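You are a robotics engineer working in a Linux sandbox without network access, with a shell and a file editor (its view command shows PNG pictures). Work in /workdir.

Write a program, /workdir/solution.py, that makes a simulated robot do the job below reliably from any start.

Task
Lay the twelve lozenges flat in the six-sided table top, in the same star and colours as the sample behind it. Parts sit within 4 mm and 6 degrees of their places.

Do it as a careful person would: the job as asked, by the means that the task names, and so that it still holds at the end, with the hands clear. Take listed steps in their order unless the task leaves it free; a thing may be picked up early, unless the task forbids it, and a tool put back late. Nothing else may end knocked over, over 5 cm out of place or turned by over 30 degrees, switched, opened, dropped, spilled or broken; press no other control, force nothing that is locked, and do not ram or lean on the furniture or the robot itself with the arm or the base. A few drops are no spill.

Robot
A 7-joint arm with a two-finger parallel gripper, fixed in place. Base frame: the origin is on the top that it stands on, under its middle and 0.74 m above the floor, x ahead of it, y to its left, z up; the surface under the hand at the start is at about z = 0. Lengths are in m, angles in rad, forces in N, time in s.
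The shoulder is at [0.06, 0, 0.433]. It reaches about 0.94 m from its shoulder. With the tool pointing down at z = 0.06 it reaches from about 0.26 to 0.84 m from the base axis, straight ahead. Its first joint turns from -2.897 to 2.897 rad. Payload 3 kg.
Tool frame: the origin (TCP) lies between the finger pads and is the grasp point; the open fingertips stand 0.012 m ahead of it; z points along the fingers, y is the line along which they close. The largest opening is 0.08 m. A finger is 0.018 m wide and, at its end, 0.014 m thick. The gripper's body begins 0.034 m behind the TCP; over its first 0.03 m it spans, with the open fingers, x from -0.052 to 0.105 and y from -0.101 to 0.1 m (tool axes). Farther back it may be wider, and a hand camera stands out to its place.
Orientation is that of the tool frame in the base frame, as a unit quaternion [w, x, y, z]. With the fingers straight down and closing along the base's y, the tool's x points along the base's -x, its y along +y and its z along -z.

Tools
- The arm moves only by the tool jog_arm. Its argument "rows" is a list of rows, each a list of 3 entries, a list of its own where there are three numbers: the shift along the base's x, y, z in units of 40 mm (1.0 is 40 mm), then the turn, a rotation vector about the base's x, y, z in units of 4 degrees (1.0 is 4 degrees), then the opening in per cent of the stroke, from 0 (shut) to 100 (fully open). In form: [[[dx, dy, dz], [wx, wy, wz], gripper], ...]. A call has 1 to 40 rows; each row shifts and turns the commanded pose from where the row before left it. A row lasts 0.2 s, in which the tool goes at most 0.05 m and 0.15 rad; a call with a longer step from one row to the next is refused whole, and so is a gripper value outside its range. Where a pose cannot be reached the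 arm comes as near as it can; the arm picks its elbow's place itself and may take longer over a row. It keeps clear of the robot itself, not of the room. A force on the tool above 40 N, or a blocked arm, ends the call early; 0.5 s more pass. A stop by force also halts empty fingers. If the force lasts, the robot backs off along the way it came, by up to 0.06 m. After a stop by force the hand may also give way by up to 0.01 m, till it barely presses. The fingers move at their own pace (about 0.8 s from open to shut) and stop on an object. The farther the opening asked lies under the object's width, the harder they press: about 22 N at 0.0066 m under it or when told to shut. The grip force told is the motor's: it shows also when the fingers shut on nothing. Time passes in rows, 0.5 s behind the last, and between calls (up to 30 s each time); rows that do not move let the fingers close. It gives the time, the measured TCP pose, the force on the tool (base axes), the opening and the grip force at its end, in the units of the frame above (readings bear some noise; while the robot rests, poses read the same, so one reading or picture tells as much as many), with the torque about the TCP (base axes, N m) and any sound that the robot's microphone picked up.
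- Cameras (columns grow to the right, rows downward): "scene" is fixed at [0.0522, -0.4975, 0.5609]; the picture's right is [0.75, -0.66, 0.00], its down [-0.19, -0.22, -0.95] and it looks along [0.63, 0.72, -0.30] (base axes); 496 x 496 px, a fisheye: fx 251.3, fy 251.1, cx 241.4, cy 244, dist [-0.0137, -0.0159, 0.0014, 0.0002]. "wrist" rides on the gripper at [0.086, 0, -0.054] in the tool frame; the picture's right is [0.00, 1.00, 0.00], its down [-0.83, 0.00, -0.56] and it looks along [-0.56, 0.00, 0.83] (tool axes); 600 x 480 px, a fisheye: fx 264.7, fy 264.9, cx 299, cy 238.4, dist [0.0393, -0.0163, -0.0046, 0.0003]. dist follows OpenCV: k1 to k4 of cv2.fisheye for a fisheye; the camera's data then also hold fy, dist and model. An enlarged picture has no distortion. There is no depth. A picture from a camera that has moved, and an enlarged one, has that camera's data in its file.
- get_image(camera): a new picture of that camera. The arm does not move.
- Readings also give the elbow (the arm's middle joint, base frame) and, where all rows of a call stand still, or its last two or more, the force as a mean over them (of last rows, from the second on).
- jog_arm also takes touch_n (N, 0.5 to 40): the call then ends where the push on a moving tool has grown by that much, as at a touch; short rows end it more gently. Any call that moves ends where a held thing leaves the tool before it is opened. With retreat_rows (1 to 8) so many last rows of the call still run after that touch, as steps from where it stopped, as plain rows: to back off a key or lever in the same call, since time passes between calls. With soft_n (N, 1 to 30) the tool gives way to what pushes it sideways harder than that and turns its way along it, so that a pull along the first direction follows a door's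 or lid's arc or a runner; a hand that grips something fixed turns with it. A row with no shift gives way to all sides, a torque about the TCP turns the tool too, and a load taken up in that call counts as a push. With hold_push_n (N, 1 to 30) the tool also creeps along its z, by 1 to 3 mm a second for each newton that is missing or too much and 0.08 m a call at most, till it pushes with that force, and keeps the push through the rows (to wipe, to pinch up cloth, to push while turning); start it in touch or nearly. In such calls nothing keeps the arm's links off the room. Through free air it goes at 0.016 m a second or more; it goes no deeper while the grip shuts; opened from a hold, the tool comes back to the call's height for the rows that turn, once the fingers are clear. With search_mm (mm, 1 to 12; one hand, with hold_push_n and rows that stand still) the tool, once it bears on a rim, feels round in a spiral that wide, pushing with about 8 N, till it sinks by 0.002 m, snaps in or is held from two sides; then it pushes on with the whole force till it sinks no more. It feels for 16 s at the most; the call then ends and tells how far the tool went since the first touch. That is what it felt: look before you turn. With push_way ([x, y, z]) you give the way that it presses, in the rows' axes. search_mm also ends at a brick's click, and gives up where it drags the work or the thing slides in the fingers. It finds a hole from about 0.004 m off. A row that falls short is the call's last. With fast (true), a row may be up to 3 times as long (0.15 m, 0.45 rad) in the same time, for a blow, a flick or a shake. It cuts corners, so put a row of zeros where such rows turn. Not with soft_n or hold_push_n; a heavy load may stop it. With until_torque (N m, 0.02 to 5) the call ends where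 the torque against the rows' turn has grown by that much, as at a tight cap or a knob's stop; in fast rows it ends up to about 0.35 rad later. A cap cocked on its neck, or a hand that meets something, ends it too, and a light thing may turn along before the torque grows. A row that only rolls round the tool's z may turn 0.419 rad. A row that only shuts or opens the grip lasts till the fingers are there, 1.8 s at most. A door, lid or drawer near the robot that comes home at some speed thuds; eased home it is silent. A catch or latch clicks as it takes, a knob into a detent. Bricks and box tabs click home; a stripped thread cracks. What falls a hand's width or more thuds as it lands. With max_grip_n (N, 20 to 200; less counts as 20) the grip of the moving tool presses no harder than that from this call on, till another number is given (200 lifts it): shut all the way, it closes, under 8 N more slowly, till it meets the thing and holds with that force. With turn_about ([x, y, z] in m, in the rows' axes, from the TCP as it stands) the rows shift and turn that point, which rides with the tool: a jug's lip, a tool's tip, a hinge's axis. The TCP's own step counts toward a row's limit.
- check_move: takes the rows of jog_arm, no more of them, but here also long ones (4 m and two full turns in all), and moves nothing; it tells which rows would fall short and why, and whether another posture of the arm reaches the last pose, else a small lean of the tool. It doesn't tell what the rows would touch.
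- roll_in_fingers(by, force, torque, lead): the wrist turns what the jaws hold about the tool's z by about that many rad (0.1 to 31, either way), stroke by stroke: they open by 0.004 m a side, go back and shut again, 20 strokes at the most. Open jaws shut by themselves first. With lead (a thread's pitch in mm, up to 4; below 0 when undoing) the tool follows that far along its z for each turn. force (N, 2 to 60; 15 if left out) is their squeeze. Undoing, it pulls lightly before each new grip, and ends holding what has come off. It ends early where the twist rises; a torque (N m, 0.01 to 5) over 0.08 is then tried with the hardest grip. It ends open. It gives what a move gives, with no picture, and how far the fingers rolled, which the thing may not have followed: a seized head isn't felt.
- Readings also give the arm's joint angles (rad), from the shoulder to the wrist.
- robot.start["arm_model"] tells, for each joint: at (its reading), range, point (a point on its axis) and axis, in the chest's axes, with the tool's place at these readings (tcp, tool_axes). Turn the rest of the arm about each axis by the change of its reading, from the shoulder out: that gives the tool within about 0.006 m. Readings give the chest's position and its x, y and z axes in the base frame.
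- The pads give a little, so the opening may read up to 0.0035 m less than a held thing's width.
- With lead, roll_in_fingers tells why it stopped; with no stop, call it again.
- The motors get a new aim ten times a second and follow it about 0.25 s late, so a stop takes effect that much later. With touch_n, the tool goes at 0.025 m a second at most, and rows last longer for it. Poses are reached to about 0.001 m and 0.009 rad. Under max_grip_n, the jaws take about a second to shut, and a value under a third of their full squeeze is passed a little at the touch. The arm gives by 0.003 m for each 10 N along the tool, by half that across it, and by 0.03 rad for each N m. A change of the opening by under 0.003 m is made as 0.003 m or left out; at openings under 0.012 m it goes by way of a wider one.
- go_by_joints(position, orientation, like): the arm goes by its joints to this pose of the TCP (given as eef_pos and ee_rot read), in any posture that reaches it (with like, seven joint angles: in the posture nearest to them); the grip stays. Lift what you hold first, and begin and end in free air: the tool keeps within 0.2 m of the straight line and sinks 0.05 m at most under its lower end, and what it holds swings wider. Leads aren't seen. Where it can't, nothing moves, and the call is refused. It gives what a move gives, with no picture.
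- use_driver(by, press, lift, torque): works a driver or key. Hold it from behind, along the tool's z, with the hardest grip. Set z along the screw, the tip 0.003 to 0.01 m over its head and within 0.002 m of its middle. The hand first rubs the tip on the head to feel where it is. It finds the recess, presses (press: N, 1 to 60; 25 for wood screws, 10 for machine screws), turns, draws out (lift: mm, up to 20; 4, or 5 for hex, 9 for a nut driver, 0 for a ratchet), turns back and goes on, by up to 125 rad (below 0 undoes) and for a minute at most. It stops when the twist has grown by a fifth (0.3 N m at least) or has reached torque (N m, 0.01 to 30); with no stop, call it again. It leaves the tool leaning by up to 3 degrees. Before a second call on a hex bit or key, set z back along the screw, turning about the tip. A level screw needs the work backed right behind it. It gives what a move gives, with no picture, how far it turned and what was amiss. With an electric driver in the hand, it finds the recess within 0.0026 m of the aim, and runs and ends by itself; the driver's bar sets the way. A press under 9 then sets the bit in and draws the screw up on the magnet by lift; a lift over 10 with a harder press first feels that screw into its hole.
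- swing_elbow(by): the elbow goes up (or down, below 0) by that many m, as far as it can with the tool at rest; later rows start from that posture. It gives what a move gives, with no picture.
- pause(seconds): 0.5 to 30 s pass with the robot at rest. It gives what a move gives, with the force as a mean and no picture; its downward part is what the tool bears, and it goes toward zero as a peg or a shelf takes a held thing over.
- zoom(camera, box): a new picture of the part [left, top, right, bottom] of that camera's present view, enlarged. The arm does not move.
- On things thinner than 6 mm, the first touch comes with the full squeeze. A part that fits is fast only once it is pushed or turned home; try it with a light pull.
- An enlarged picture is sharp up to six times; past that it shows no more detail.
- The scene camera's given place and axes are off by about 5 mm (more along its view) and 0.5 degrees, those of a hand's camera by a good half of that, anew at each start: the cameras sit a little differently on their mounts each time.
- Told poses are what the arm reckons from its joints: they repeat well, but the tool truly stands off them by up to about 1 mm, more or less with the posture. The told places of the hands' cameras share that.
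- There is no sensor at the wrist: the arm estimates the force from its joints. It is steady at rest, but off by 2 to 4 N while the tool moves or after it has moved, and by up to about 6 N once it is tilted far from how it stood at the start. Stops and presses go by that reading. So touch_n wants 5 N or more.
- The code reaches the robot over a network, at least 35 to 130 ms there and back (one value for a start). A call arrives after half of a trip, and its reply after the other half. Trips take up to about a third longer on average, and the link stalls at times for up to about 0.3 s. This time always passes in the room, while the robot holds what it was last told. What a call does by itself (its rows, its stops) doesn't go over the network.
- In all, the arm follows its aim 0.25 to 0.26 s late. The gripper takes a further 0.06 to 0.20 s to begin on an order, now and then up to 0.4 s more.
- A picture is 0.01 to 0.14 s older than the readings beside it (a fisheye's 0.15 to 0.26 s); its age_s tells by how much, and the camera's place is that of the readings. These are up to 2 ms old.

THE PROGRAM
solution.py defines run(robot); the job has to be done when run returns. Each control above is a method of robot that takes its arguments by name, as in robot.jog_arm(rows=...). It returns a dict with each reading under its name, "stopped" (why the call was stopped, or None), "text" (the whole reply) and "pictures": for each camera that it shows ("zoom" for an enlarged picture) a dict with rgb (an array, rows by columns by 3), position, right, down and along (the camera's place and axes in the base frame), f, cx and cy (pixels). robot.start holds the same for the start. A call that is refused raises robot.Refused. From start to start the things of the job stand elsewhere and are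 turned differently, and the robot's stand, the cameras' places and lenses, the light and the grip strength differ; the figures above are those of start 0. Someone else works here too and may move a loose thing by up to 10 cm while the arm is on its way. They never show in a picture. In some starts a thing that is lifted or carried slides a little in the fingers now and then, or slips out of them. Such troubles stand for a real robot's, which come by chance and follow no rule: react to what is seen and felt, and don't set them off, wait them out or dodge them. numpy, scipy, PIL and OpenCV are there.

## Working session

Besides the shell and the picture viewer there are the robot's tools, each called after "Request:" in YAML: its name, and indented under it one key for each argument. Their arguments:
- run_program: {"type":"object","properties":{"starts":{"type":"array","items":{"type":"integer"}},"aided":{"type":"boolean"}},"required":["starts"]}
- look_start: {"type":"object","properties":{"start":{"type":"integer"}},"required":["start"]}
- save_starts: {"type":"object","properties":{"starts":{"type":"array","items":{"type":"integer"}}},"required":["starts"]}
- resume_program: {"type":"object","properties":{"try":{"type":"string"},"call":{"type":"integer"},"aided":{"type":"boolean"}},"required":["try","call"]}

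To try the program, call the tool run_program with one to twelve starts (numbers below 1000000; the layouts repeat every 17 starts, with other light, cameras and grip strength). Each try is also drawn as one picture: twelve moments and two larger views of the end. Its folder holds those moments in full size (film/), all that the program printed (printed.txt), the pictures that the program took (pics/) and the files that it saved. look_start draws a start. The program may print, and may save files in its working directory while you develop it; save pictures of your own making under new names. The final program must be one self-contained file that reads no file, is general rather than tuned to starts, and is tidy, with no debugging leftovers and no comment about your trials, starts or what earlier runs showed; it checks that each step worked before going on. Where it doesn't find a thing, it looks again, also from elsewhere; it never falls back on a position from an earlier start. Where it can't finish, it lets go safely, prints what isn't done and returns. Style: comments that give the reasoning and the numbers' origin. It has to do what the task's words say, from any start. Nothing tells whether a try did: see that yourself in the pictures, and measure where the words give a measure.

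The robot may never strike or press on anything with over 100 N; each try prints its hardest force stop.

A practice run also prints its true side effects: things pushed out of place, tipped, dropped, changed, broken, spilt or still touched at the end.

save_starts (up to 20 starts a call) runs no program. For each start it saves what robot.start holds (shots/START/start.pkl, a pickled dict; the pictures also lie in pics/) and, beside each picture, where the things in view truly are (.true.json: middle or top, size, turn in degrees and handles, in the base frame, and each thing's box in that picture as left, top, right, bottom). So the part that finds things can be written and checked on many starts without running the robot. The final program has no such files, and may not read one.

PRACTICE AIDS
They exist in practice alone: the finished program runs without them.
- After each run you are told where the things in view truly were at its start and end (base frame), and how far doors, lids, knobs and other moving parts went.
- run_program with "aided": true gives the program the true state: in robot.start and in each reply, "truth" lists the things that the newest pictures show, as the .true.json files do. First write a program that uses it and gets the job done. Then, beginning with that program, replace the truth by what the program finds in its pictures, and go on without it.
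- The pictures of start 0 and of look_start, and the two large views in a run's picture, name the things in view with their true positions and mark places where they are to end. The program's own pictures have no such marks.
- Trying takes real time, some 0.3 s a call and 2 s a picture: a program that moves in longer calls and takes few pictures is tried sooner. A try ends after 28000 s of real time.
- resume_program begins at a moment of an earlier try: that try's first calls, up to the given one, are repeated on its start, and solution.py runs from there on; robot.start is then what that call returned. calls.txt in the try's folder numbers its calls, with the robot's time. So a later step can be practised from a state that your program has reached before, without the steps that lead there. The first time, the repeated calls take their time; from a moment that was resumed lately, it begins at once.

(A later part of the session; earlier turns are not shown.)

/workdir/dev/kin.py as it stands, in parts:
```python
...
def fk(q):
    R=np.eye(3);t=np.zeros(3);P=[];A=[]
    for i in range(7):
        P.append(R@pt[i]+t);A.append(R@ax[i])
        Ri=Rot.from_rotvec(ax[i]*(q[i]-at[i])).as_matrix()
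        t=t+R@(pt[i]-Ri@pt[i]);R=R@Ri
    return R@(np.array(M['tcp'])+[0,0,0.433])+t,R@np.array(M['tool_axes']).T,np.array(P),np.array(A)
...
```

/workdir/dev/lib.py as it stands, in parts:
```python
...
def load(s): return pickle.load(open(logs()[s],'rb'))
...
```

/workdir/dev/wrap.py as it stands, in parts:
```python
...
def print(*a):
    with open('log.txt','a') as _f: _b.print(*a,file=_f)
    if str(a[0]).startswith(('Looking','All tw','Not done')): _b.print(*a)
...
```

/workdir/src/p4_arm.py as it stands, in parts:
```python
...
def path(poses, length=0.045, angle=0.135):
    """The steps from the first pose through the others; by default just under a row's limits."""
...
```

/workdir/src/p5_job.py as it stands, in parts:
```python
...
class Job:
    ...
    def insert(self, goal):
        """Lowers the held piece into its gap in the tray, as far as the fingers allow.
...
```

Request:
run_program:
  starts: [0]
  aided: true

```text
start 0: the program ran to its end; ended at 1155 s after 684 calls; force stops 0; side effects: none; picture: runs/025_start0/film.png
truly, at the start (base frame, m): maple lozenge middle [0.389, 0.224, 0.009], turned -82.0 degrees; maple lozenge middle [0.248, -0.247, 0.009], turned -69.0 degrees; maple lozenge middle [0.806, 0.12, 0.009], turned -172.0 degrees; maple lozenge middle [0.034, -0.282, 0.009], turned -166.0 degrees; maple lozenge middle [0.678, 0.04, 0.009], turned -147.0 degrees; maple lozenge middle [0.143, -0.352, 0.009], turned 64.0 degrees; walnut lozenge middle [0.525, 0.148, 0.009], turned -47.0 degrees; cherry lozenge middle [0.467, -0.346, 0.009], turned -155.0 degrees; walnut lozenge middle [0.178, -0.157, 0.009], turned -141.0 degrees; cherry lozenge middle [0.706, 0.215, 0.009], turned -44.0 degrees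; walnut lozenge middle [0.248, -0.445, 0.009], turned -143.0 degrees; cherry lozenge middle [0.544, 0.297, 0.009], turned -178.0 degrees; table top middle [0.428, -0.074, 0.01], turned -135.0 degrees; sample middle [0.703, -0.224, 0.144], turned -122.0 degrees
truly, at the end (base frame, m): maple lozenge middle [0.389, 0.224, 0.009], turned -82.0 degrees; maple lozenge middle [0.248, -0.247, 0.009], turned -69.0 degrees; maple lozenge middle [0.806, 0.12, 0.009], turned -172.0 degrees; maple lozenge middle [0.034, -0.282, 0.009], turned -166.0 degrees; maple lozenge middle [0.678, 0.04, 0.009], turned -147.0 degrees; maple lozenge middle [0.143, -0.352, 0.009], turned 64.0 degrees; walnut lozenge middle [0.525, 0.148, 0.009], turned -47.0 degrees; cherry lozenge middle [0.467, -0.346, 0.009], turned -155.0 degrees; walnut lozenge middle [0.178, -0.157, 0.009], turned -141.0 degrees; cherry lozenge middle [0.706, 0.215, 0.009], turned -44.0 degrees; walnut lozenge middle [0.248, -0.445, 0.009], turned -143.0 degrees; cherry lozenge middle [0.544, 0.297, 0.009], turned -178.0 degrees; table top middle [0.428, -0.074, 0.01], turned -135.0 degrees; sample middle [0.703, -0.224, 0.144], turned -122.0 degrees
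0 leant 25 not ok
```

```bash
cd /workdir/dev; cat > /tmp/v/d8.py <<'EOF'
import sys; sys.path.insert(0,'/workdir/dev')
from kin import *
O=pickle.load(open('/workdir/runs/025_start0/probe.pkl','rb'))
def geo(q):
    t,R,P,A=fk(np.array(q));w=P[5]-[.06,0,0]
    rel=np.arctan2(w[1],w[0])-q[0]
    return np.hypot(*w[:2]),w[2],rel
rows=[]
for o in O:
    r,lean,aside,roll,z=o['p'];g=geo(o['q'])
    rows.append((g[0],'r %.3f lean %2.0f aside %3.0f roll %3.0f z %.0f spare %2.0f w %.0f | wr %.0f wz %.0f rel %3.0f q345 %s %s %s'%(r,*np.degrees([lean,aside,roll]),1000*z,1000*(r+.43*lean-.252),1000*(r+.207*lean),1000*g[0],1000*g[1],np.degrees(g[2]),np.round(o['q'][2:6],2).tolist(),''.join('.' if k else 'X' for k in o['ok']),(o['stopped'] or '')[15:60]),all(o['ok'])))
rows.sort()
for i,(g,s,ok) in enumerate(rows):
    if i<14 or not ok: print(s)
print(geo([-0.187, 0.775, -0.436, 2.934, -0.34, -0.293, -0.398]))
EOF
python /tmp/v/d8.py
```

```text
r 0.181 lean 11 aside   1 roll  20 z 20 spare 11 w 221 | wr 135 wz 242 rel  -7 q345 [-0.07, 2.97, -0.17, -0.39] .X. 
r 0.181 lean 11 aside  11 roll  12 z 20 spare 12 w 221 | wr 143 wz 238 rel  -4 q345 [-0.04, 2.95, -0.45, -0.34] ..X 9: the force on the tool changed by as much a
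r 0.184 lean 13 aside   6 roll  54 z 20 spare 28 w 230 | wr 145 wz 244 rel   5 q345 [0.06, 2.96, -0.12, -0.3] ..X 9: the force on the tool changed by as much a
r 0.176 lean 13 aside -12 roll -50 z 36 spare 19 w 222 | wr 145 wz 253 rel   1 q345 [0.01, 2.98, 0.48, -0.26] ... 
r 0.173 lean 14 aside  -2 roll -66 z 20 spare 23 w 222 | wr 145 wz 243 rel  19 q345 [0.2, 2.96, 0.44, -0.34] ..X 10: the force on the tool changed by as much 
r 0.194 lean  9 aside   9 roll  74 z 36 spare 13 w 228 | wr 149 wz 250 rel  -4 q345 [-0.04, 2.97, -0.42, -0.33] ... 
r 0.191 lean  9 aside  -1 roll -34 z 20 spare  4 w 222 | wr 149 wz 236 rel  27 q345 [0.28, 2.93, 0.48, -0.46] ... 
r 0.194 lean  9 aside  -3 roll -12 z 20 spare  7 w 225 | wr 151 wz 236 rel  23 q345 [0.25, 2.93, 0.5, -0.44] ... 
r 0.197 lean  8 aside  13 roll  53 z 20 spare  2 w 225 | wr 152 wz 232 rel  -6 q345 [-0.07, 2.92, -0.57, -0.39] ..X 9: the force on the tool changed by as much a
r 0.197 lean 12 aside  -1 roll  -6 z 36 spare 34 w 240 | wr 153 wz 256 rel  -2 q345 [-0.03, 2.97, -0.02, -0.27] ... 
r 0.212 lean  7 aside  -9 roll  90 z 20 spare  8 w 235 | wr 154 wz 238 rel -26 q345 [-0.28, 2.92, -0.18, -0.4] ... 
r 0.213 lean  5 aside  11 roll -17 z 20 spare  3 w 233 | wr 156 wz 229 rel  -6 q345 [-0.07, 2.9, -0.5, -0.43] ... 
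r 0.225 lean  5 aside  -4 roll -79 z 36 spare  8 w 242 | wr 157 wz 249 rel   2 q345 [0.02, 2.95, 0.2, -0.4] ... 
r 0.218 lean  7 aside  -9 roll -14 z 36 spare 16 w 242 | wr 158 wz 249 rel  -8 q345 [-0.09, 2.95, 0.23, -0.33] ... 
r 0.233 lean  3 aside -11 roll   9 z 20 spare  4 w 244 | wr 161 wz 233 rel -20 q345 [-0.22, 2.9, 0.04, -0.41] ..X 10: the force on the tool changed by as much 
r 0.209 lean 10 aside  -9 roll -26 z 20 spare 30 w 244 | wr 162 wz 239 rel  -4 q345 [-0.04, 2.91, 0.27, -0.3] ..X 10: the force on the tool changed by as much 
r 0.227 lean  5 aside  18 roll  34 z 20 spare 14 w 246 | wr 169 wz 234 rel  17 q345 [0.19, 2.89, -0.39, -0.28] ..X 8: the force on the tool changed by as much a
r 0.219 lean  6 aside -16 roll  29 z 20 spare 16 w 242 | wr 171 wz 241 rel -36 q345 [-0.4, 2.9, -0.22, -0.3] ..X 10: the force on the tool changed by as much 
r 0.196 lean 13 aside  12 roll  78 z 20 spare 45 w 245 | wr 171 wz 240 rel   2 q345 [0.02, 2.9, -0.5, -0.19] ..X 9: the force on the tool changed by as much a
r 0.201 lean 10 aside  15 roll  83 z 20 spare 22 w 236 | wr 172 wz 228 rel  -6 q345 [-0.07, 2.87, -0.77, -0.3] ..X 10: the force on the tool changed by as much 
r 0.200 lean 12 aside -17 roll -77 z 20 spare 37 w 243 | wr 173 wz 234 rel  -6 q345 [-0.07, 2.88, 0.65, -0.18] ..X 8: the force on the tool changed by as much a
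r 0.238 lean  4 aside -18 roll  20 z 20 spare 16 w 252 | wr 174 wz 234 rel -22 q345 [-0.25, 2.88, 0.27, -0.29] ..X 9: the force on the tool changed by as much a
r 0.187 lean 12 aside  13 roll 123 z 20 spare 28 w 232 | wr 175 wz 235 rel -10 q345 [-0.12, 2.88, -0.87, -0.26] ..X 7: the arm was blocked (arm near the robot's 
r 0.239 lean  4 aside  15 roll  19 z 20 spare 15 w 253 | wr 177 wz 227 rel   3 q345 [0.04, 2.86, -0.54, -0.36] ..X 10: the force on the tool changed by as much 
r 0.215 lean  8 aside  19 roll   8 z 20 spare 24 w 244 | wr 179 wz 230 rel   9 q345 [0.1, 2.86, -0.72, -0.21] ..X 8: the force on the tool changed by as much a
r 0.230 lean  5 aside -16 roll -49 z 20 spare 17 w 249 | wr 181 wz 225 rel  -0 q345 [-0.0, 2.84, 0.71, -0.33] ..X 9: the force on the tool changed by as much a
r 0.202 lean 13 aside  -6 roll  88 z 20 spare 50 w 250 | wr 181 wz 245 rel -28 q345 [-0.33, 2.89, -0.56, -0.23] ..X 10: the force on the tool changed by as much 
r 0.227 lean  7 aside -15 roll -70 z 20 spare 29 w 253 | wr 182 wz 228 rel  -2 q345 [-0.02, 2.85, 0.65, -0.29] ..X 9: the force on the tool changed by as much a
r 0.231 lean  6 aside -10 roll -77 z 20 spare 28 w 254 | wr 186 wz 226 rel  14 q345 [0.17, 2.83, 0.71, -0.38] ..X 10: the force on the tool changed by as much 
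r 0.171 lean 16 aside -11 roll 139 z 20 spare 43 w 230 | wr 236 wz 239 rel  -7 q345 [-0.09, 2.75, -1.68, 0.17] ..X 8: the force on the tool changed by as much a
r 0.181 lean 10 aside  -6 roll 120 z 20 spare  3 w 217 | wr 243 wz 231 rel  12 q345 [0.15, 2.72, -2.07, 0.3] ..X 10: the force on the tool changed by as much 
r 0.187 lean 13 aside -13 roll 130 z 20 spare 32 w 234 | wr 253 wz 239 rel -19 q345 [-0.26, 2.71, -1.76, 0.08] ..X 8: the force on the tool changed by as much a
r 0.213 lean 11 aside -15 roll 141 z 20 spare 44 w 253 | wr 259 wz 245 rel   6 q345 [0.09, 2.7, -1.7, 0.34] ..X 9: the force on the tool changed by as much a
r 0.227 lean  8 aside -11 roll 138 z 20 spare 37 w 257 | wr 274 wz 239 rel   0 q345 [0.0, 2.66, -1.85, 0.22] ..X 10: the force on the tool changed by as much 
(np.float64(0.16317133041717458), np.float64(0.2486915952396355), np.float64(-0.6782917937501294))
```

```bash
cd /workdir; wc -l src/*; cat src/p1_geometry* src/p2_vision*
```

```text
  165 src/p1_geometry.py
  276 src/p2_vision.py
  330 src/p3_finding.py
  135 src/p4_arm.py
  546 src/p5_job.py
 1452 total
import itertools
from dataclasses import dataclass

import cv2
import numpy as np
from scipy.cluster.hierarchy import fclusterdata
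from scipy.ndimage import gaussian_filter1d, maximum_filter
from scipy.optimize import linear_sum_assignment
from scipy.spatial.transform import Rotation

# ---------------------------------------------------------------- sizes (m, rad)

# A lozenge is a prism on a 60 degree rhombus. Its frame lies in the middle of its top face,
# with x along the long diagonal.
SIDE, THICK = 0.061, 0.017
FLATS = SIDE * np.sin(np.pi / 3)        # between two parallel sides; also half the long diagonal

# The table top is a hexagonal tray. Its frame lies in its middle at the height of the rim,
# with x toward the side that faces the sample. Widths are from the middle to a side.
TRAY_OUTER, TRAY_INNER = 0.1385, 0.108
RIM_Z, FLOOR_Z = 0.020, 0.008
LAID_Z = FLOOR_Z + THICK                # top face of a lozenge that lies in the tray

# Laid edge to edge, the pattern is 2.3 mm narrower all round than the tray. The cells' middles
# are set so far out that the corners meet the rim and each joint is 1.3 mm wide.
CORNER_RADIUS, STAR_RADIUS = 1.5 * SIDE + 0.0026, FLATS + 0.0013

# The sample leans back on a stand; this is the height of its pattern's middle.
SAMPLE_Z, SAMPLE_LEAN = 0.1535, np.radians(14.5)

# The robot: where its first joint's axis stands, and the tool's axes when it points down.
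AXIS = np.array([0.06, 0.0])
DOWN = np.diag([-1.0, 1.0, -1.0])
ROLL_MIDDLE = np.radians(45)            # the last joint turns 164 degrees to either side of this
TIP = 0.012                             # fingertips ahead of the grasp point
STROKE = 0.08


# ---------------------------------------------------------------- geometry

def frame(position=(0, 0, 0), turn=(0, 0, 0)):
    """A 4 x 4 pose from a position and a rotation vector."""
    pose = np.eye(4)
    pose[:3, :3] = Rotation.from_rotvec(turn).as_matrix()
    pose[:3, 3] = position
    return pose


def level(x, y, z, yaw):
    return frame((x, y, z), (0, 0, yaw))


def apply(pose, points):
    return np.asarray(points) @ pose[:3, :3].T + pose[:3, 3]


def inverse(pose):
    return np.linalg.inv(pose)


def shifted(pose, shift):
    moved = pose.copy()
    moved[:3, 3] += shift
    return moved


def difference(goal, pose):
    """Shift and rotation vector, in base axes, that take pose to goal."""
    turn = Rotation.from_matrix(goal[:3, :3] @ pose[:3, :3].T).as_rotvec()
    return np.r_[goal[:3, 3] - pose[:3, 3], turn]


def advanced(pose, step):
    """The pose after a step of the kind that difference() gives."""
    moved = shifted(pose, step[:3])
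    moved[:3, :3] = Rotation.from_rotvec(step[3:]).as_matrix() @ pose[:3, :3]
    return moved


def yaw_of(pose):
    return np.arctan2(pose[1, 0], pose[0, 0])


def tilt_of(pose):
    return np.arccos(min(1.0, abs(pose[2, 2])))


def twins(pose):
    """A lozenge looks the same after half a turn."""
    return pose, pose @ level(0, 0, 0, np.pi)


def aligned(pose, like):
    """The twin of a lozenge's pose that is turned most like another."""
    return max(twins(pose), key=lambda twin: twin[:3, 0] @ like[:3, 0])


def heading(angle):
    return np.array([np.cos(angle), np.sin(angle), 0.0])


def apart(a, b):
    """Distance between two poses, seen from above."""
    return np.linalg.norm(a[:2, 3] - b[:2, 3])


class Prism:
    """A convex prism that hangs from its top face, which lies at z = 0 of its frame."""

    def __init__(self, corners, height):
        self.height = height
        self.starts = np.array([(x, y, 0.0) for x, y, *_ in corners])
        self.ends = np.roll(self.starts, -1, axis=0)
        outward = np.cross(self.ends - self.starts, (0, 0, 1))
        self.normals = outward / np.linalg.norm(outward, axis=1, keepdims=True)
        self.offsets = (self.normals * self.starts).sum(axis=1)
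        self.stretches = round(np.linalg.norm(outward[0]) / 0.012)      # per side, to fit edges by
        self.rim = np.linspace(self.starts, self.ends, 10, endpoint=False).reshape(-1, 3)

    def corners(self, margin):
        """The corners of the prism, grown by about that much all round."""
        top = self.starts * (1 + margin / self.offsets[0]) + (0, 0, margin)
        return np.vstack([top, top - (0, 0, self.height + 2 * margin)])

    def outside(self, points):
        """How far points lie outside the outline, seen along the prism's z."""
        return (points @ self.normals.T - self.offsets).max(axis=-1)

    def clearance(self, points):
        """A lower bound of the points' distance from the solid; below 0 inside it."""
        z = points[..., 2]
        return np.maximum(self.outside(points), np.maximum(z, -self.height - z))


def hexagon(to_side, height):
    return Prism([heading(np.pi / 6 + k * np.pi / 3) * to_side / np.cos(np.pi / 6)
                  for k in range(6)], height)


LOZENGE = Prism([(FLATS, 0), (0, SIDE / 2), (-FLATS, 0), (0, -SIDE / 2)], THICK)
LOZENGE_SIDE = Prism(np.array([(1, 1), (-1, 1), (-1, -1), (1, -1)]) * (SIDE, THICK) / 2, FLATS)
TRAY = hexagon(TRAY_OUTER, RIM_Z)
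RECESS = hexagon(TRAY_INNER, RIM_Z - FLOOR_Z)
SAMPLE = hexagon(TRAY_OUTER, 0.13)      # with the strut behind it
SAMPLE_FOOT = Prism([(0.13, 0.115), (-0.055, 0.115), (-0.055, -0.115), (0.13, -0.115)], 0.04)

# Points spread over the inner 60 % of a lozenge's top face, to read its colour.
FACE = np.array([(FLATS * (u + v) / 2, SIDE * (u - v) / 4, 0.0)
                 for u in np.linspace(-0.6, 0.6, 5) for v in np.linspace(-0.6, 0.6, 5)])


def standing(top):
    """The poses of a lozenge that stands on a side, given that of the side which is on top:
    for either face, and slanting either way."""
    return [twin @ frame((-way * SIDE / 4, -THICK / 2, -FLATS / 2), (np.pi / 2, 0, 0))
            @ level(0, 0, 0, way * np.pi / 6) for twin in twins(top) for way in (1, -1)]


def pattern(corner_radius, star_radius):
    """The twelve cells in a hexagon's frame: six across its corners, then the star's six points."""
    corners = [level(*heading(a) * corner_radius, a + np.pi / 2)
               for a in np.radians(np.arange(30, 360, 60))]
    star = [level(*heading(a) * star_radius, a) for a in np.radians(np.arange(0, 360, 60))]
    return corners + star


# ---------------------------------------------------------------- pictures

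# Colours are taken as (lightness, red - green, green - blue) of the square roots of the pixel
# values: on that scale a wood keeps nearly the same two chroma values in light and in shade.
# Lightness counts less, since shadows change it too.
COLOUR_AXES = np.array([[0, 0.4, 0], [1, -1, 0], [0, 1, -1]], np.float32)


class View:
    """One picture of the hand camera. What shows the hand itself is blanked out with NaN."""

    def __init__(self, picture, tool, mount):
        self.lens = picture
        self.tool = tool
        self.mount = mount                  # the camera's pose on the tool, shared by all views
        self.image = cv2.GaussianBlur(np.sqrt(picture["rgb"].astype(np.float32)), (0, 0), 0.6)
        self.image = self.image @ COLOUR_AXES.T
        # Outside the lens's circle the picture is black all over.
        height, width = self.image.shape[:2]
        rows, columns = np.indices((height, width))
        outer = np.hypot(columns - picture["cx"], rows - picture["cy"]) > 0.47 * width
        mask = (outer & (cv2.blur(picture["rgb"].max(axis=2), (3, 3)) < 14)).astype(np.uint8)
        mask = cv2.dilate(mask, np.ones((9, 9), np.uint8))
        # The gripper's body fills the picture below its front edge.
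        edge = self.pixels(apply(tool, [(0.03, y, -0.037) for y in np.linspace(-0.13, 0.13, 27)]))
        cv2.fillPoly(mask, [np.vstack([edge, (width, height), (0, height)]).astype(np.int32)], 1)
        self.image[mask > 0] = np.nan

    @property
    def pose(self):
        return self.tool @ self.mount

    def blank(self, points):
        """Takes a near thing out of the picture, so that its edges are not mistaken for others."""
        mask = np.zeros(self.image.shape[:2], np.uint8)
        cv2.fillConvexPoly(mask, cv2.convexHull(self.pixels(points).round().astype(np.int32)), 1)
        self.image[mask > 0] = np.nan

    def blank_fingers(self, opening):
        profile = ((-0.001, 0.014), (0.018, 0.014), (-0.001, -0.012), (0.038, -0.03),
                   (0.008, -0.04), (0.038, -0.04))
        for side in (-1, 1):
            self.blank(apply(self.tool, [(x, side * (opening / 2 + y), z)
                                         for x in (-0.012, 0.012) for y, z in profile]))

    def pixels(self, points):
        """Projection by OpenCV's fisheye model."""
        x, y, z = np.moveaxis(apply(inverse(self.pose), points), -1, 0)
        off_axis = np.hypot(x, y) + 1e-12
        angle = np.minimum(np.arctan2(off_axis, z), 1.5)
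        scale = angle * np.polyval([*self.lens["dist"][::-1], 1], angle ** 2) / off_axis
        return np.stack([self.lens["cx"] + self.lens["f"] * scale * x,
                         self.lens["cy"] + self.lens["fy"] * scale * y], axis=-1)

    def colours(self, points):
        """The colour at each point in space; NaN where the picture does not show it."""
        where = self.pixels(points).astype(np.float32)
        grid = where.reshape(-1, where.shape[-2], 2)
        read = cv2.remap(self.image, grid, None, cv2.INTER_LINEAR, borderValue=(np.nan,) * 3)
        return read.reshape(*where.shape[:-1], 3)

    def pixel_size(self, point):
        return np.linalg.norm(point - self.pose[:3, 3]) / self.lens["f"]

    def squareness(self, pose):
        """The sine of the angle at which the view looks onto a lozenge's top face."""
        eye = apply(inverse(pose), self.pose[:3, 3])
        return eye[2] / np.linalg.norm(eye)


def outline_candidates(views, shape, middle, reach, step):
    """Level poses, at the height of middle and within reach of it, where shape's outline shows.

    Each view is redrawn as seen from above. Edges at that height coincide in all views and
    edges at other heights do not, so the mean edge strength picks out the right ones. The
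    best come first.
    """
    ticks = np.arange(-reach, reach + step / 2, step)
    plane = np.stack([*np.meshgrid(ticks, ticks), np.zeros((len(ticks),) * 2)], axis=-1) + middle
    half = 0.4 * np.linalg.norm(shape.ends[0] - shape.starts[0]) / step
    u, v = np.meshgrid(*[np.arange(-int(half) - 2, int(half) + 3)] * 2)
    directions = np.radians(np.arange(0, 180, 5))
    strength = np.zeros((len(directions), len(ticks), len(ticks)), np.float32)
    weight = np.zeros_like(strength)
    for view in views:
        flat = cv2.GaussianBlur(view.colours(plane), (5, 5), 1.0)
        slopes = [cv2.Sobel(flat, cv2.CV_32F, *order) / 2 for order in ((1, 0), (0, 1))]
        seen = np.isfinite(slopes[0] + slopes[1]).all(axis=2)
        slopes = [np.where(seen[..., None], slope, 0) for slope in slopes]
        sharpness = np.linalg.norm(plane - view.pose[:3, 3], axis=2) ** -3.0 * seen
        for k, a in enumerate(directions):
            cos, sin = float(np.cos(a)), float(np.sin(a))
            line = np.clip(1 - abs(u * cos + v * sin), 0, 1) * (abs(v * cos - u * sin) <= half)
            across = cv2.filter2D(slopes[0] * cos + slopes[1] * sin, -1, line / line.sum())
            strength[k] += sharpness * np.tanh(np.linalg.norm(across, axis=2) / 1.5)
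            weight[k] += sharpness
    strength /= weight + 1e-6
    # The outline repeats after half a turn (lozenge) or a sixth of one (hexagon).
    yaws = directions if len(shape.starts) == 4 else directions[:12]
    score = np.zeros((len(yaws), len(ticks), len(ticks)), np.float32)
    for k, yaw in enumerate(yaws):
        turn = level(0, 0, 0, yaw)
        for centre, normal in zip(apply(turn, (shape.starts + shape.ends) / 2),
                                  apply(turn, shape.normals)):
            index = round(np.degrees(np.arctan2(normal[1], normal[0])) / 5) % len(directions)
            move = np.float32([[1, 0, -centre[0] / step], [0, 1, -centre[1] / step]])
            score[k] += cv2.warpAffine(strength[index], move, score.shape[1:]) / len(shape.starts)
    peaks = (score == maximum_filter(score, (7, 9, 9), mode="wrap")) & (score > 0.3)
    found = sorted(np.argwhere(peaks), key=lambda peak: -score[tuple(peak)])
    return (level(*plane[row, column], yaws[k]) for k, row, column in found[:500])


# ---------------------------------------------------------------- fitting shapes to edges

# An edge is looked for at these offsets, as shares of the reach; a few more serve the smoothing.
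TICKS = np.arange(-21, 22) / 16
SCATTER = np.random.default_rng(0).uniform(-1, 1, (3000, 6))


@dataclass
class Edges:
    """Short stretches of a shape's edges and where one view shows them; a row per stretch."""
    points: np.ndarray          # on the shape, in its frame
    place: np.ndarray           # which stretch of the outline it is, counted round the shape
    sharp: np.ndarray           # whether it is the top's edge with the background right behind it
    normals: np.ndarray         # square to the edge and to the line of sight, in base axes
    span: np.ndarray            # how far to either side it was looked for
    strength: np.ndarray        # the change of colour at each of the TICKS
    seen_at: np.ndarray         # the likeliest edge, in the base frame
    contrast: np.ndarray
    sigma: np.ndarray           # how well that is known

    def errors(self, pose):
        return ((self.seen_at - apply(pose, self.points)) * self.normals).sum(axis=1)

    def weights(self, pose, spread):
        """Inverse variances, cut down for faint edges and for those far from the fit."""
        scale = np.hypot(self.sigma, spread)
        return (np.clip(self.contrast / 0.6 - 0.3, 0, 1) / self.sigma ** 2
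                / (1 + (self.errors(pose) / (2 * scale)) ** 2) ** 2)

    def slopes(self, pose, about):
        """How the errors fall as the shape is shifted, and turned about a point."""
        arms = apply(pose, self.points) - about
        return np.hstack([self.normals, np.cross(arms, self.normals)])

    def merits(self, pose, steps):
        """How much of the shape would lie on edges after each of these steps."""
        ticks = self.slopes(pose, pose[:3, 3]) @ steps.T / self.span[:, None] - TICKS[0]
        index = np.clip(ticks / (TICKS[1] - TICKS[0]) + 1.5, 0, len(TICKS) + 1).astype(int)
        table = np.pad(np.tanh(self.strength / 1.5), ((0, 0), (1, 1)))
        return np.where(self.sharp, 1, 0.6) @ np.take_along_axis(table, index, axis=1)


def find_edges(view, shape, pose, reach, clearance=None):
    """Looks for the shape's edges up to reach to either side of where pose puts them.

    Of a side that faces the camera, both the top edge and the foot are used, but count less: the
    one fades when top and side are lit alike, the other in its own shadow. clearance, if given,
    knows the things around, and the stretches that they hide are left out.
    """
    eye = view.pose[:3, 3]
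    along = np.linspace(0.07, 0.93, 5 * shape.stretches)[:, None]
    tops = shape.starts[:, None] + along * (shape.ends - shape.starts)[:, None]
    tops = tops.reshape(-1, 5, 3)
    facing = np.repeat(shape.normals @ apply(inverse(pose), eye) - shape.offsets, shape.stretches)
    place = np.r_[np.arange(len(tops)), np.flatnonzero(facing > 0)]
    local = np.vstack([tops, tops[facing > 0] - (0, 0, shape.height)])
    points = apply(pose, local)
    middles = points[:, 2]
    distance = np.linalg.norm(eye - middles, axis=1)
    rays = (eye - middles) / distance[:, None]
    normals = np.cross(points[:, 1] - points[:, 0], rays)
    normals /= np.linalg.norm(normals, axis=1, keepdims=True)
    pixel = distance / view.lens["f"]
    span = np.maximum(reach, 3 * pixel)
    across = (span[:, None] * TICKS)[..., None] * normals[:, None]
    profile = view.colours(points[:, :, None] + across[:, None]).mean(axis=1)
    # Scaled so that a sharp step reads about as its height.
    strength = np.linalg.norm(gaussian_filter1d(profile, 2.5, 1, order=1, mode="nearest"), axis=2)
    strength *= 2.5 * np.hypot(2.5, 16 * pixel / span)[:, None]
    shown = np.isfinite(strength).all(axis=1)
    if clearance:
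        sight = middles[:, None] + rays[:, None] * np.arange(0.003, 0.045, 0.004)[:, None]
        shown &= clearance(sight).min(axis=1) > -0.0005
    if not shown.any():
        return None

    before, here, after = strength[:, :-2], strength[:, 1:-1], strength[:, 2:]
    crests = np.where((here >= before) & (here > after), here, 0)
    # Any clear edge counts the same, so that a neighbour's stronger one does not win.
    best = np.arange(len(here)), np.argmax(np.tanh(crests) * np.exp(-TICKS[1:-1] ** 2), axis=1)
    bend = np.minimum(before - 2 * here + after, -1e-6)[best]
    offset = span * (TICKS[1:-1][best[1]] - np.clip((after - before)[best] / bend / 2, -1, 1) / 16)
    wall = np.maximum(shape.height * facing[place] / distance, 0)       # how wide the side looks
    sigma = np.hypot(np.hypot(0.4 * pixel, 0.00015), np.minimum(wall / 2, pixel))
    columns = (local[:, 2], place, wall == 0, normals, span, strength,
               middles + offset[:, None] * normals, crests[best], sigma)
    return Edges(*(column[shown] for column in columns))


def settle(seen, pose, start, sigma, reach):
    """The pose that suits the edges best, given that it is within about sigma of start."""
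    prior = np.diag(np.asarray(sigma, float) ** -2)
    for spread in reach / 2 ** np.arange(1, 5):
        matrix, pull = prior.copy(), prior @ difference(start, pose)
        for edges in seen:
            slopes, weights = edges.slopes(pose, pose[:3, 3]), edges.weights(pose, spread)
            matrix += slopes.T @ (slopes * weights[:, None])
            pull += slopes.T @ (weights * edges.errors(pose))
        pose = advanced(pose, np.linalg.solve(matrix, pull))
    return pose


def fit(views, shape, start, sigma, clearance=None):
    """Moves a pose onto the shape's edges. sigma is how far it may be off: x, y, z and turns.

    Single edges are easily mistaken for each other, so the whole outline is first tried at poses
    scattered ever more closely round the best one. Gives the pose and its support: the share of
    the outline that was found there, for the worst side and on the whole.
    """
    def look(reach):
        found = (find_edges(view, shape, pose, reach, clearance) for view in views)
        return [edges for edges in found if edges]

    pose, spread = start, 2 * np.asarray(sigma, float)
    while spread[:3].max() > 0.0025:
        seen, best = look(1.2 * spread[:3].max()), np.zeros(6)
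        for scale in (1, 0.4) if seen else ():
            steps = np.vstack([best, best + scale * spread * SCATTER])
            best = steps[np.argmax(sum(edges.merits(pose, steps) for edges in seen))]
        pose, spread = advanced(pose, best), spread / 3
    for reach in (0.002, 0.0012):
        seen = look(reach)
        pose = settle(seen, pose, start, sigma, reach)
    hits, total = np.zeros((2, len(shape.starts) * shape.stretches))
    for edges in seen:
        near = (abs(edges.errors(pose)) < 0.0005 + 2 * edges.sigma) & (edges.contrast > 0.45)
        hits[np.unique(edges.place[near])] += 1 / edges.span.min()
        total[np.unique(edges.place)] += 1 / edges.span.min()
    hits, total = (tally.reshape(-1, shape.stretches).sum(axis=1) for tally in (hits, total))
    shares = hits / np.maximum(total, 1e-9)
    return pose, (shares.min(), shares.mean())


def calibrate(views, tray, mount):
    """Fits the tray's pose and, in place, the camera's mount to the tray's outer edge.

    Views with the hand turned different ways tell the two apart. Gives the tray's pose.
    """
    # The mount is good to about 3 mm and 0.3 degrees; the tray lies level on the bench.
    prior = np.diag(np.array([0.004] * 3 + [0.01] * 3 + [0.1, 0.1, 0.001, 1e-3, 1e-3, 1]) ** -2)
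    given = mount.copy()
    for reach in (0.012, 0.007, 0.004, 0.002, 0.0015):
        seen = [(view, edges) for view in views if (edges := find_edges(view, TRAY, tray, reach))]
        change = np.zeros(12)
        on_bench = level(*tray[:2, 3], RIM_Z, yaw_of(tray))
        rest = np.r_[difference(given, mount), difference(on_bench, tray)]
        rows, errors, weights = [], [], []
        for view, edges in seen:
            top = edges.sharp
            tool_axes = np.kron(np.eye(2), view.tool[:3, :3])
            by_camera = -edges.slopes(tray, view.pose[:3, 3]) @ tool_axes
            rows.append(np.hstack([by_camera, edges.slopes(tray, tray[:3, 3])])[top])
            errors.append(edges.errors(tray)[top])
            weights.append(edges.weights(tray, 1.0)[top])
        rows, errors, weights = np.vstack(rows), np.concatenate(errors), np.concatenate(weights)
        for spread in reach / 2 ** np.arange(5):
            robust = weights / (1 + ((errors - rows @ change) / np.hypot(spread, 0.0006)) ** 2) ** 2
            change = np.linalg.solve(prior + rows.T @ (rows * robust[:, None]),
                                     prior @ rest + rows.T @ (robust * errors))
        mount[:] = advanced(mount, change[:6])
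        tray = advanced(tray, change[6:])
    return tray
```

```bash
cd /workdir; cat src/p3_finding*
```

```text
# ---------------------------------------------------------------- finding things

WOODS = 3                               # a light one, a red one and a dark one

# Bright light washes a wood's colour out. These axes discount that: along each, one wood varies
# by about 0.25 between sun and shade, while the woods lie 1.5 and more apart on the first.
TONE_AXES = np.array([[0.5, 1.85, -1], [0, 0.3, 0.6], [-0.4, 0, 0]])

# How far a fallen piece may be from the pose where its outline showed: x, y, z and turns.
TILTED = [0.007, 0.007, 0.005, 0.2, 0.2, 0.1]
STANDING = [0.007, 0.007, 0.003, 0.04, 0.04, 0.08]


def best_views(views, pose):
    """The four nearest views of a lozenge's face. At a low angle any clutter would pass for one,
    but the face of one that stands is seen no better from above."""
    shown = [view for view in views if view.squareness(pose) > 0.45 - 0.1 * tilt_of(pose)
             and np.isfinite(view.colours(apply(pose, FACE))).mean() > 0.7]
    return sorted(shown, key=lambda view: view.pixel_size(pose[:3, 3]))[:4]


def tone_at(views, points):
    """The tone of a surface and how uneven it is, from the views that show most of its points."""
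    reads, weights = [], []
    for view in views:
        colours = view.colours(points)
        colours = colours[np.isfinite(colours).all(axis=1)]
        if len(colours) > 0.7 * len(points):
            middle = np.median(colours, axis=0)
            reads.append([*middle, abs((colours - middle) @ TONE_AXES[0]).mean()])
            weights.append(view.pixel_size(points.mean(axis=0)) ** -2)
    mean = np.average(reads, axis=0, weights=weights) if reads else np.full(4, np.nan)
    return TONE_AXES @ mean[:3], mean[3]


def wall_contrast(views, pose):
    """A gap between laid pieces has a lozenge's outline too, but shows their walls within it.

    Gives how far the tone differs between where a wall would be and the floor before it: under
    0.3 on a piece, over 0.6 in a gap. The median is taken, since shadows spoil single values.
    """
    depth, contrasts = 0.009, []
    for view in views:
        eye = apply(inverse(pose), view.pose[:3, 3])
        for start, end, normal in zip(LOZENGE.starts, LOZENGE.ends, LOZENGE.normals):
            inset = depth * (FLATS / 2 - normal @ eye) / np.linalg.norm(eye)
            if inset > 0.001 + 3 * view.pixel_size(pose[:3, 3]):
                side = np.linspace(start, end, 15)[4:-4]
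                wall, _ = tone_at([view], apply(pose, side - (0, 0, depth)))
                floor, _ = tone_at([view], apply(pose, side - (0, 0, THICK) - 0.006 * normal))
                contrasts.append(np.linalg.norm(wall - floor))
    return np.median(list(filter(np.isfinite, contrasts)) or 0)


def stands_out(views, pose):
    """How far a face's colour is from that of the bench round it, against how much both vary.

    A lozenge gives 2 and more; clutter that happens to have its outline gives about 1 or less.
    """
    ratios = []
    for view in views:
        face = view.colours(apply(pose, 1.35 * FACE))
        around = view.colours(apply(pose, 1.9 * LOZENGE.rim - (0, 0, THICK / 2)))
        if np.isfinite(around).any():
            middles = [np.nanmedian(colours, axis=0) for colours in (face, around)]
            spread = sum(np.nanpercentile(np.linalg.norm(colours - middle, axis=1), share)
                         for colours, middle, share in zip((face, around), middles, (85, 50)))
            ratios.append(np.linalg.norm(middles[0] - middles[1]) / spread)
    return np.median(ratios or 0)


def find_tray(views):
    """The tray's pose, up to a sixth of a turn, or None."""
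    seeds = outline_candidates(views, TRAY, np.array([0.3, 0, RIM_Z]), 0.75, 0.005)
    fits = [fit(views, TRAY, seed, [0.005, 0.005, 0.002, 0.005, 0.005, 0.04])
            for seed in itertools.islice(seeds, 4)]
    pose, (_, support) = max(fits, key=lambda found: found[1][1], default=(None, (0, 0)))
    return pose if support > 0.53 else None


def find_sample(views, tray):
    """The pose of the sample's face, with x up along it, or None.

    It is looked for behind each side of the tray that faces away from the robot. No colours are
    assumed: the right pose is the one where each cell is of one colour and its neighbours differ.
    """
    cells = pattern(1.5 * SIDE, FLATS)
    spots = np.array([apply(cell, 0.62 * np.vstack([LOZENGE.starts, FACE[12]])) for cell in cells])
    first, second = np.array([pair for pair in itertools.combinations(range(12), 2)
                              if apart(cells[pair[0]], cells[pair[1]]) < 1.05 * SIDE]).T
    upright = frame(turn=(0, SAMPLE_LEAN - np.pi / 2, 0))

    def best(stands):
        points = np.array([apply(stand @ upright, spots) for stand in stands])
        merit = np.zeros(len(stands))
        for view in views:
            colours = view.colours(points.reshape(len(stands), -1, 3)).reshape(points.shape)
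            mean = colours.mean(axis=2)
            uneven = np.linalg.norm(colours - mean[:, :, None], axis=3).mean(axis=2)
            contrast = np.linalg.norm(mean[:, first] - mean[:, second], axis=2)
            merit += np.nansum(np.tanh(contrast) - np.tanh(uneven[:, first] + uneven[:, second]),
                               axis=1)
        return stands[np.argmax(merit)], merit.max()

    outward = tray[:3, 3] - (*AXIS, 0)
    sides = [level(*tray[:2, 3], SAMPLE_Z, yaw) for yaw in yaw_of(tray) + np.arange(6) * np.pi / 3
             if heading(yaw) @ outward > 0]
    offsets = [level(x, y, 0, yaw) for x in np.arange(0.17, 0.37, 0.015)
               for y in np.arange(-0.2, 0.2, 0.012) for yaw in np.radians(np.arange(-24, 25, 8))]
    stand, _ = max((best([side @ offset for offset in offsets]) for side in sides),
                   key=lambda found: found[1])
    stand, merit = best([stand @ level(0.004 * x, 0.003 * y, 0, 0.03 * yaw)
                         for x, y, yaw in itertools.product(range(-4, 5), repeat=3)])
    # One clear view of the whole pattern gives about 0.6 for each of its 18 joints.
    return stand @ upright if merit > 9 else None


def read_sample(views, sample):
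    """Each wood's tone and each cell's wood, or None if a cell is not in view."""
    tones = np.array([tone_at(views, apply(sample @ cell, FACE))[0]
                      for cell in pattern(1.5 * SIDE, FLATS)])
    if not np.isfinite(tones).all():
        return None
    kinds = fclusterdata(tones, WOODS, "maxclust", method="ward") - 1
    return np.array([tones[kinds == k].mean(axis=0) for k in range(WOODS)]), kinds


def find_held(view, pose):
    """The pose of the lozenge in the fingers, given its last one, or None; in the tool frame.

    Between the pads it can slide along the tool's x and z, and tip about its y. One view easily
    mistakes the foot of a side for its top, so the fit is begun from several such poses.
    """
    def merit(pose):
        edges = find_edges(view, LOZENGE, pose, 0.0012)
        return edges.merits(pose, np.zeros((1, 6)))[0] if edges else 0

    slides = itertools.product((0, -0.004, 0.004), [0], (0, 0.004, 0.008), [0], (0, -0.1, 0.1), [0])
    fits = [fit([view], LOZENGE, advanced(pose, np.array(slide)),
                [0.0013, 0.0005, 0.0013, 0.004, 0.03, 0.004]) for slide in slides]
    merits = [merit(pose) for pose, _ in fits]
    merits[0] += 0.4        # of about 15: in doubt, it has not moved
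    pose, (_, support) = fits[np.argmax(merits)]
    return pose if support > 0.7 else None


def flat(off):
    """How far a lozenge that lies flat may be from its supposed pose."""
    return [off, off, 0.0001, 0.001, 0.001, off / FLATS]


def facing(sample):
    """The way from the sample's front to its back."""
    return np.arctan2(-sample[0, 1], sample[1, 1])


@dataclass(eq=False)
class Lozenge:
    """A piece as last seen, or a cell of the pattern as it is to be filled."""
    pose: np.ndarray
    wood: int = -1
    tone: np.ndarray = None
    uneven: float = 0.0
    support: float = 0.0
    slides: int = 0

    @property
    def is_flat(self):
        """Whether it lies on the bench or on the tray's floor, and not on an edge or another."""
        return tilt_of(self.pose) < 0.04 and self.pose[2, 3] < LAID_Z + 0.003

    def lies_in(self, cell, shift=0.003, turn=np.radians(4)):
        """The limits are those of the task, 4 mm and 6 degrees, less the error of measuring."""
        miss = difference(aligned(self.pose, cell.pose), cell.pose)
        return (self.wood == cell.wood and np.linalg.norm(miss[:3]) < shift
                and np.linalg.norm(miss[3:]) < turn)


class Bench:
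    """What is known of the things on the bench."""

    def __init__(self, tray, sample, woods, kinds):
        # The sample is copied as if it were laid on its back: its top is the tray's far side.
        yaw = max(yaw_of(tray) + np.arange(6) * np.pi / 3,
                  key=lambda yaw: np.cos(yaw - facing(sample)))
        self.tray = level(*tray[:2, 3], RIM_Z, yaw)
        self.sample = sample
        self.woods = woods
        laid = shifted(self.tray, (0, 0, LAID_Z - RIM_Z))
        self.cells = [Lozenge(laid @ cell, kind)
                      for cell, kind in zip(pattern(CORNER_RADIUS, STAR_RADIUS), kinds)]
        self.pieces = []

    def fixtures(self, points):
        """The points' distance from the sample, and from a wall that may stand right behind it."""
        foot = level(*self.sample[:2, 3], SAMPLE_FOOT.height, facing(self.sample))
        return np.min([SAMPLE.clearance(apply(inverse(self.sample), points)),
                       SAMPLE_FOOT.clearance(apply(inverse(foot), points)),
                       (foot[:3, 3] - points) @ self.tray[:3, 0] + SAMPLE.height], axis=0)

    def clearance(self, points, skip=None):
        """The points' distance from the bench, the tray and the near pieces but one."""
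        local = apply(inverse(self.tray), points)
        in_recess = np.minimum(-RECESS.outside(local), local[..., 2] + RECESS.height)
        gaps = np.minimum(points[..., 2], np.maximum(TRAY.clearance(local), in_recess))
        low, high = points.reshape(-1, 3).min(axis=0), points.reshape(-1, 3).max(axis=0)
        for piece in self.pieces:
            middle = piece.pose[:3, 3]
            if piece is not skip and np.linalg.norm(middle - np.clip(middle, low, high)) < 0.075:
                gaps = np.minimum(gaps, LOZENGE.clearance(apply(inverse(piece.pose), points)))
        return gaps

    def room(self, pose, skip=None):
        """The gap all round a lozenge at this pose, taken at half its height."""
        points = np.vstack([LOZENGE.rim, FACE]) - (0, 0, THICK / 2)
        return self.clearance(apply(pose, points), skip).min()

    def over_tray(self, pose):
        return TRAY.outside(apply(inverse(self.tray) @ pose, LOZENGE.rim)).min() < -0.003

    def anchor(self, view, skip=None):
        """Corrects a view's pose by the edges of the tray and then of the pieces laid in it.

        The told pose is off by a millimetre or two, differently in each posture of the arm.
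        Gives the correction.
        """
        parts = [(TRAY, self.tray, None)] + [
            (LOZENGE, piece.pose, piece) for piece in self.pieces
            if piece is not skip and any(piece.lies_in(cell) for cell in self.cells)]
        tray = self.tray
        for reach, count in ((0.004, 1), (0.002, None), (0.0015, None)):
            seen = []
            for shape, pose, piece in parts[:count]:
                offset = inverse(self.tray) @ pose
                back = self.tray @ inverse(tray)
                edges = find_edges(view, shape, tray @ offset, reach,
                                   lambda points: self.clearance(apply(back, points), piece))
                if edges:
                    edges.points = apply(offset, edges.points)
                    edges.sigma = np.hypot(edges.sigma, 0.0005 if piece else 0)
                    seen.append(edges)
            tray = settle(seen, tray, self.tray, [0.0012, 0.0012, 0.0005] + [0.003] * 3, reach)
        fix = self.tray @ inverse(tray)
        view.tool = fix @ view.tool
        return fix

    def measure(self, views, pose, sigma, known=None):
        """The lozenge that lies within about sigma of pose, or None if there is none.

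        A new one has to show all four sides; of one that is known, three will do.
        """
        views = best_views(views, pose)
        pose, (worst, mean) = fit(views, LOZENGE, pose, sigma,
                                  lambda points: self.clearance(points, known))
        if (known or worst > 0.25) and mean > 0.68:
            return Lozenge(pose, -1, *tone_at(views, apply(pose, FACE)), mean)
        return None

    def is_piece(self, views, piece):
        """Whether what has a lozenge's outline is of one of the woods and has room where it is."""
        pose = piece.pose
        if not (np.linalg.norm(self.woods - piece.tone, axis=1).min() < 2.5 and piece.uneven < 0.35
                and self.room(pose) > -0.003 and self.fixtures(apply(pose, FACE)).min() > 0
                and self.clearance(apply(pose, FACE - (0, 0, THICK))).min() > -0.005):
            return False
        if self.over_tray(pose):
            return pose[2, 3] > LAID_Z + 0.005 or wall_contrast(views, pose) < 0.45
        return stands_out(best_views(views, pose), pose) > 1.4

    def take_stock(self, views, earlier):
        """Finds the pieces: flat on the bench, flat in the tray, and then in any other pose."""
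        def is_short():
            return len(self.pieces) < len(self.cells)

        def add(seeds, sigma, support=0.0):
            found = [piece for seed in seeds if (piece := self.measure(views, seed, sigma))]
            for piece in sorted(found, key=lambda piece: -piece.support):
                if is_short() and piece.support > support and self.is_piece(views, piece):
                    self.pieces.append(piece)

        def seeds(height, reach, count, possible, shape=LOZENGE):
            if not is_short():
                return []
            middle = np.array([*self.tray[:2, 3], height])
            outlines = outline_candidates(views, shape, middle, reach, 0.004)
            return list(itertools.islice((seed for seed in outlines if possible(seed)
                                          and self.room(seed) > -0.007
                                          and self.fixtures(seed[:3, 3]) > 0), count))

        def on_bench(pose):
            return not self.over_tray(pose) and apart(pose, level(*AXIS, 0, 0)) < 0.87

        def raised(pose):
            """Height and tilt can be told only from near. Known outlines are not tried again."""
            return apart(pose, level(*AXIS, 0, 0)) < 0.68 and not any(
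                apart(pose, piece.pose) < 0.025 and piece.pose[2, 3] > pose[2, 3] - 0.012
                and abs(pose[:3, 0] @ piece.pose[:3, 1]) < 0.3 for piece in self.pieces)

        def empty_cells():
            return [cell.pose for cell in self.cells if self.room(cell.pose) > -0.007]

        add(seeds(THICK, 0.66, 30, on_bench), flat(0.003))
        add(empty_cells(), flat(0.0015), 0.85)
        add(empty_cells() + seeds(LAID_Z, TRAY_INNER, 20, self.over_tray), flat(0.003))
        for height in (0.026, 0.034, 0.042):
            add(seeds(height, 0.6, 25, raised), TILTED, 0.8)
        tops = seeds(FLATS + FLOOR_Z / 2, 0.6, 30, raised, LOZENGE_SIDE)
        add([pose for top in tops for pose in standing(top)], STANDING, 0.85)
        # A fallen piece may hide others. What cannot be made out under it has not moved.
        for fallen in [piece for piece in self.pieces if not piece.is_flat]:
            for view in views:
                view.blank(apply(fallen.pose, LOZENGE.corners(0.002)))
            add(empty_cells(), flat(0.002))
            self.pieces += [piece for piece in earlier if apart(piece.pose, fallen.pose) < 0.08
                            and piece.is_flat and self.room(piece.pose) > -0.003]
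        self.sort_woods()

    def sort_woods(self):
        """Gives each piece its wood. The sample is lit otherwise than the bench, so the tones are
        matched as a set, which a common shift does not upset. Then the pieces' own tones count."""
        tones = np.array([piece.tone for piece in self.pieces]).reshape(-1, 3)
        kinds = np.array([cell.wood for cell in self.cells])
        misfit = ((tones[:, None] - self.woods[kinds]) ** 2).sum(axis=2)
        pieces, cells = linear_sum_assignment(misfit)
        for wood in set(kinds[cells]):
            self.woods[wood] = np.median(tones[pieces[kinds[cells] == wood]], axis=0)
        for piece in self.pieces:
            piece.wood = np.argmin(np.linalg.norm(self.woods - piece.tone, axis=1))
```

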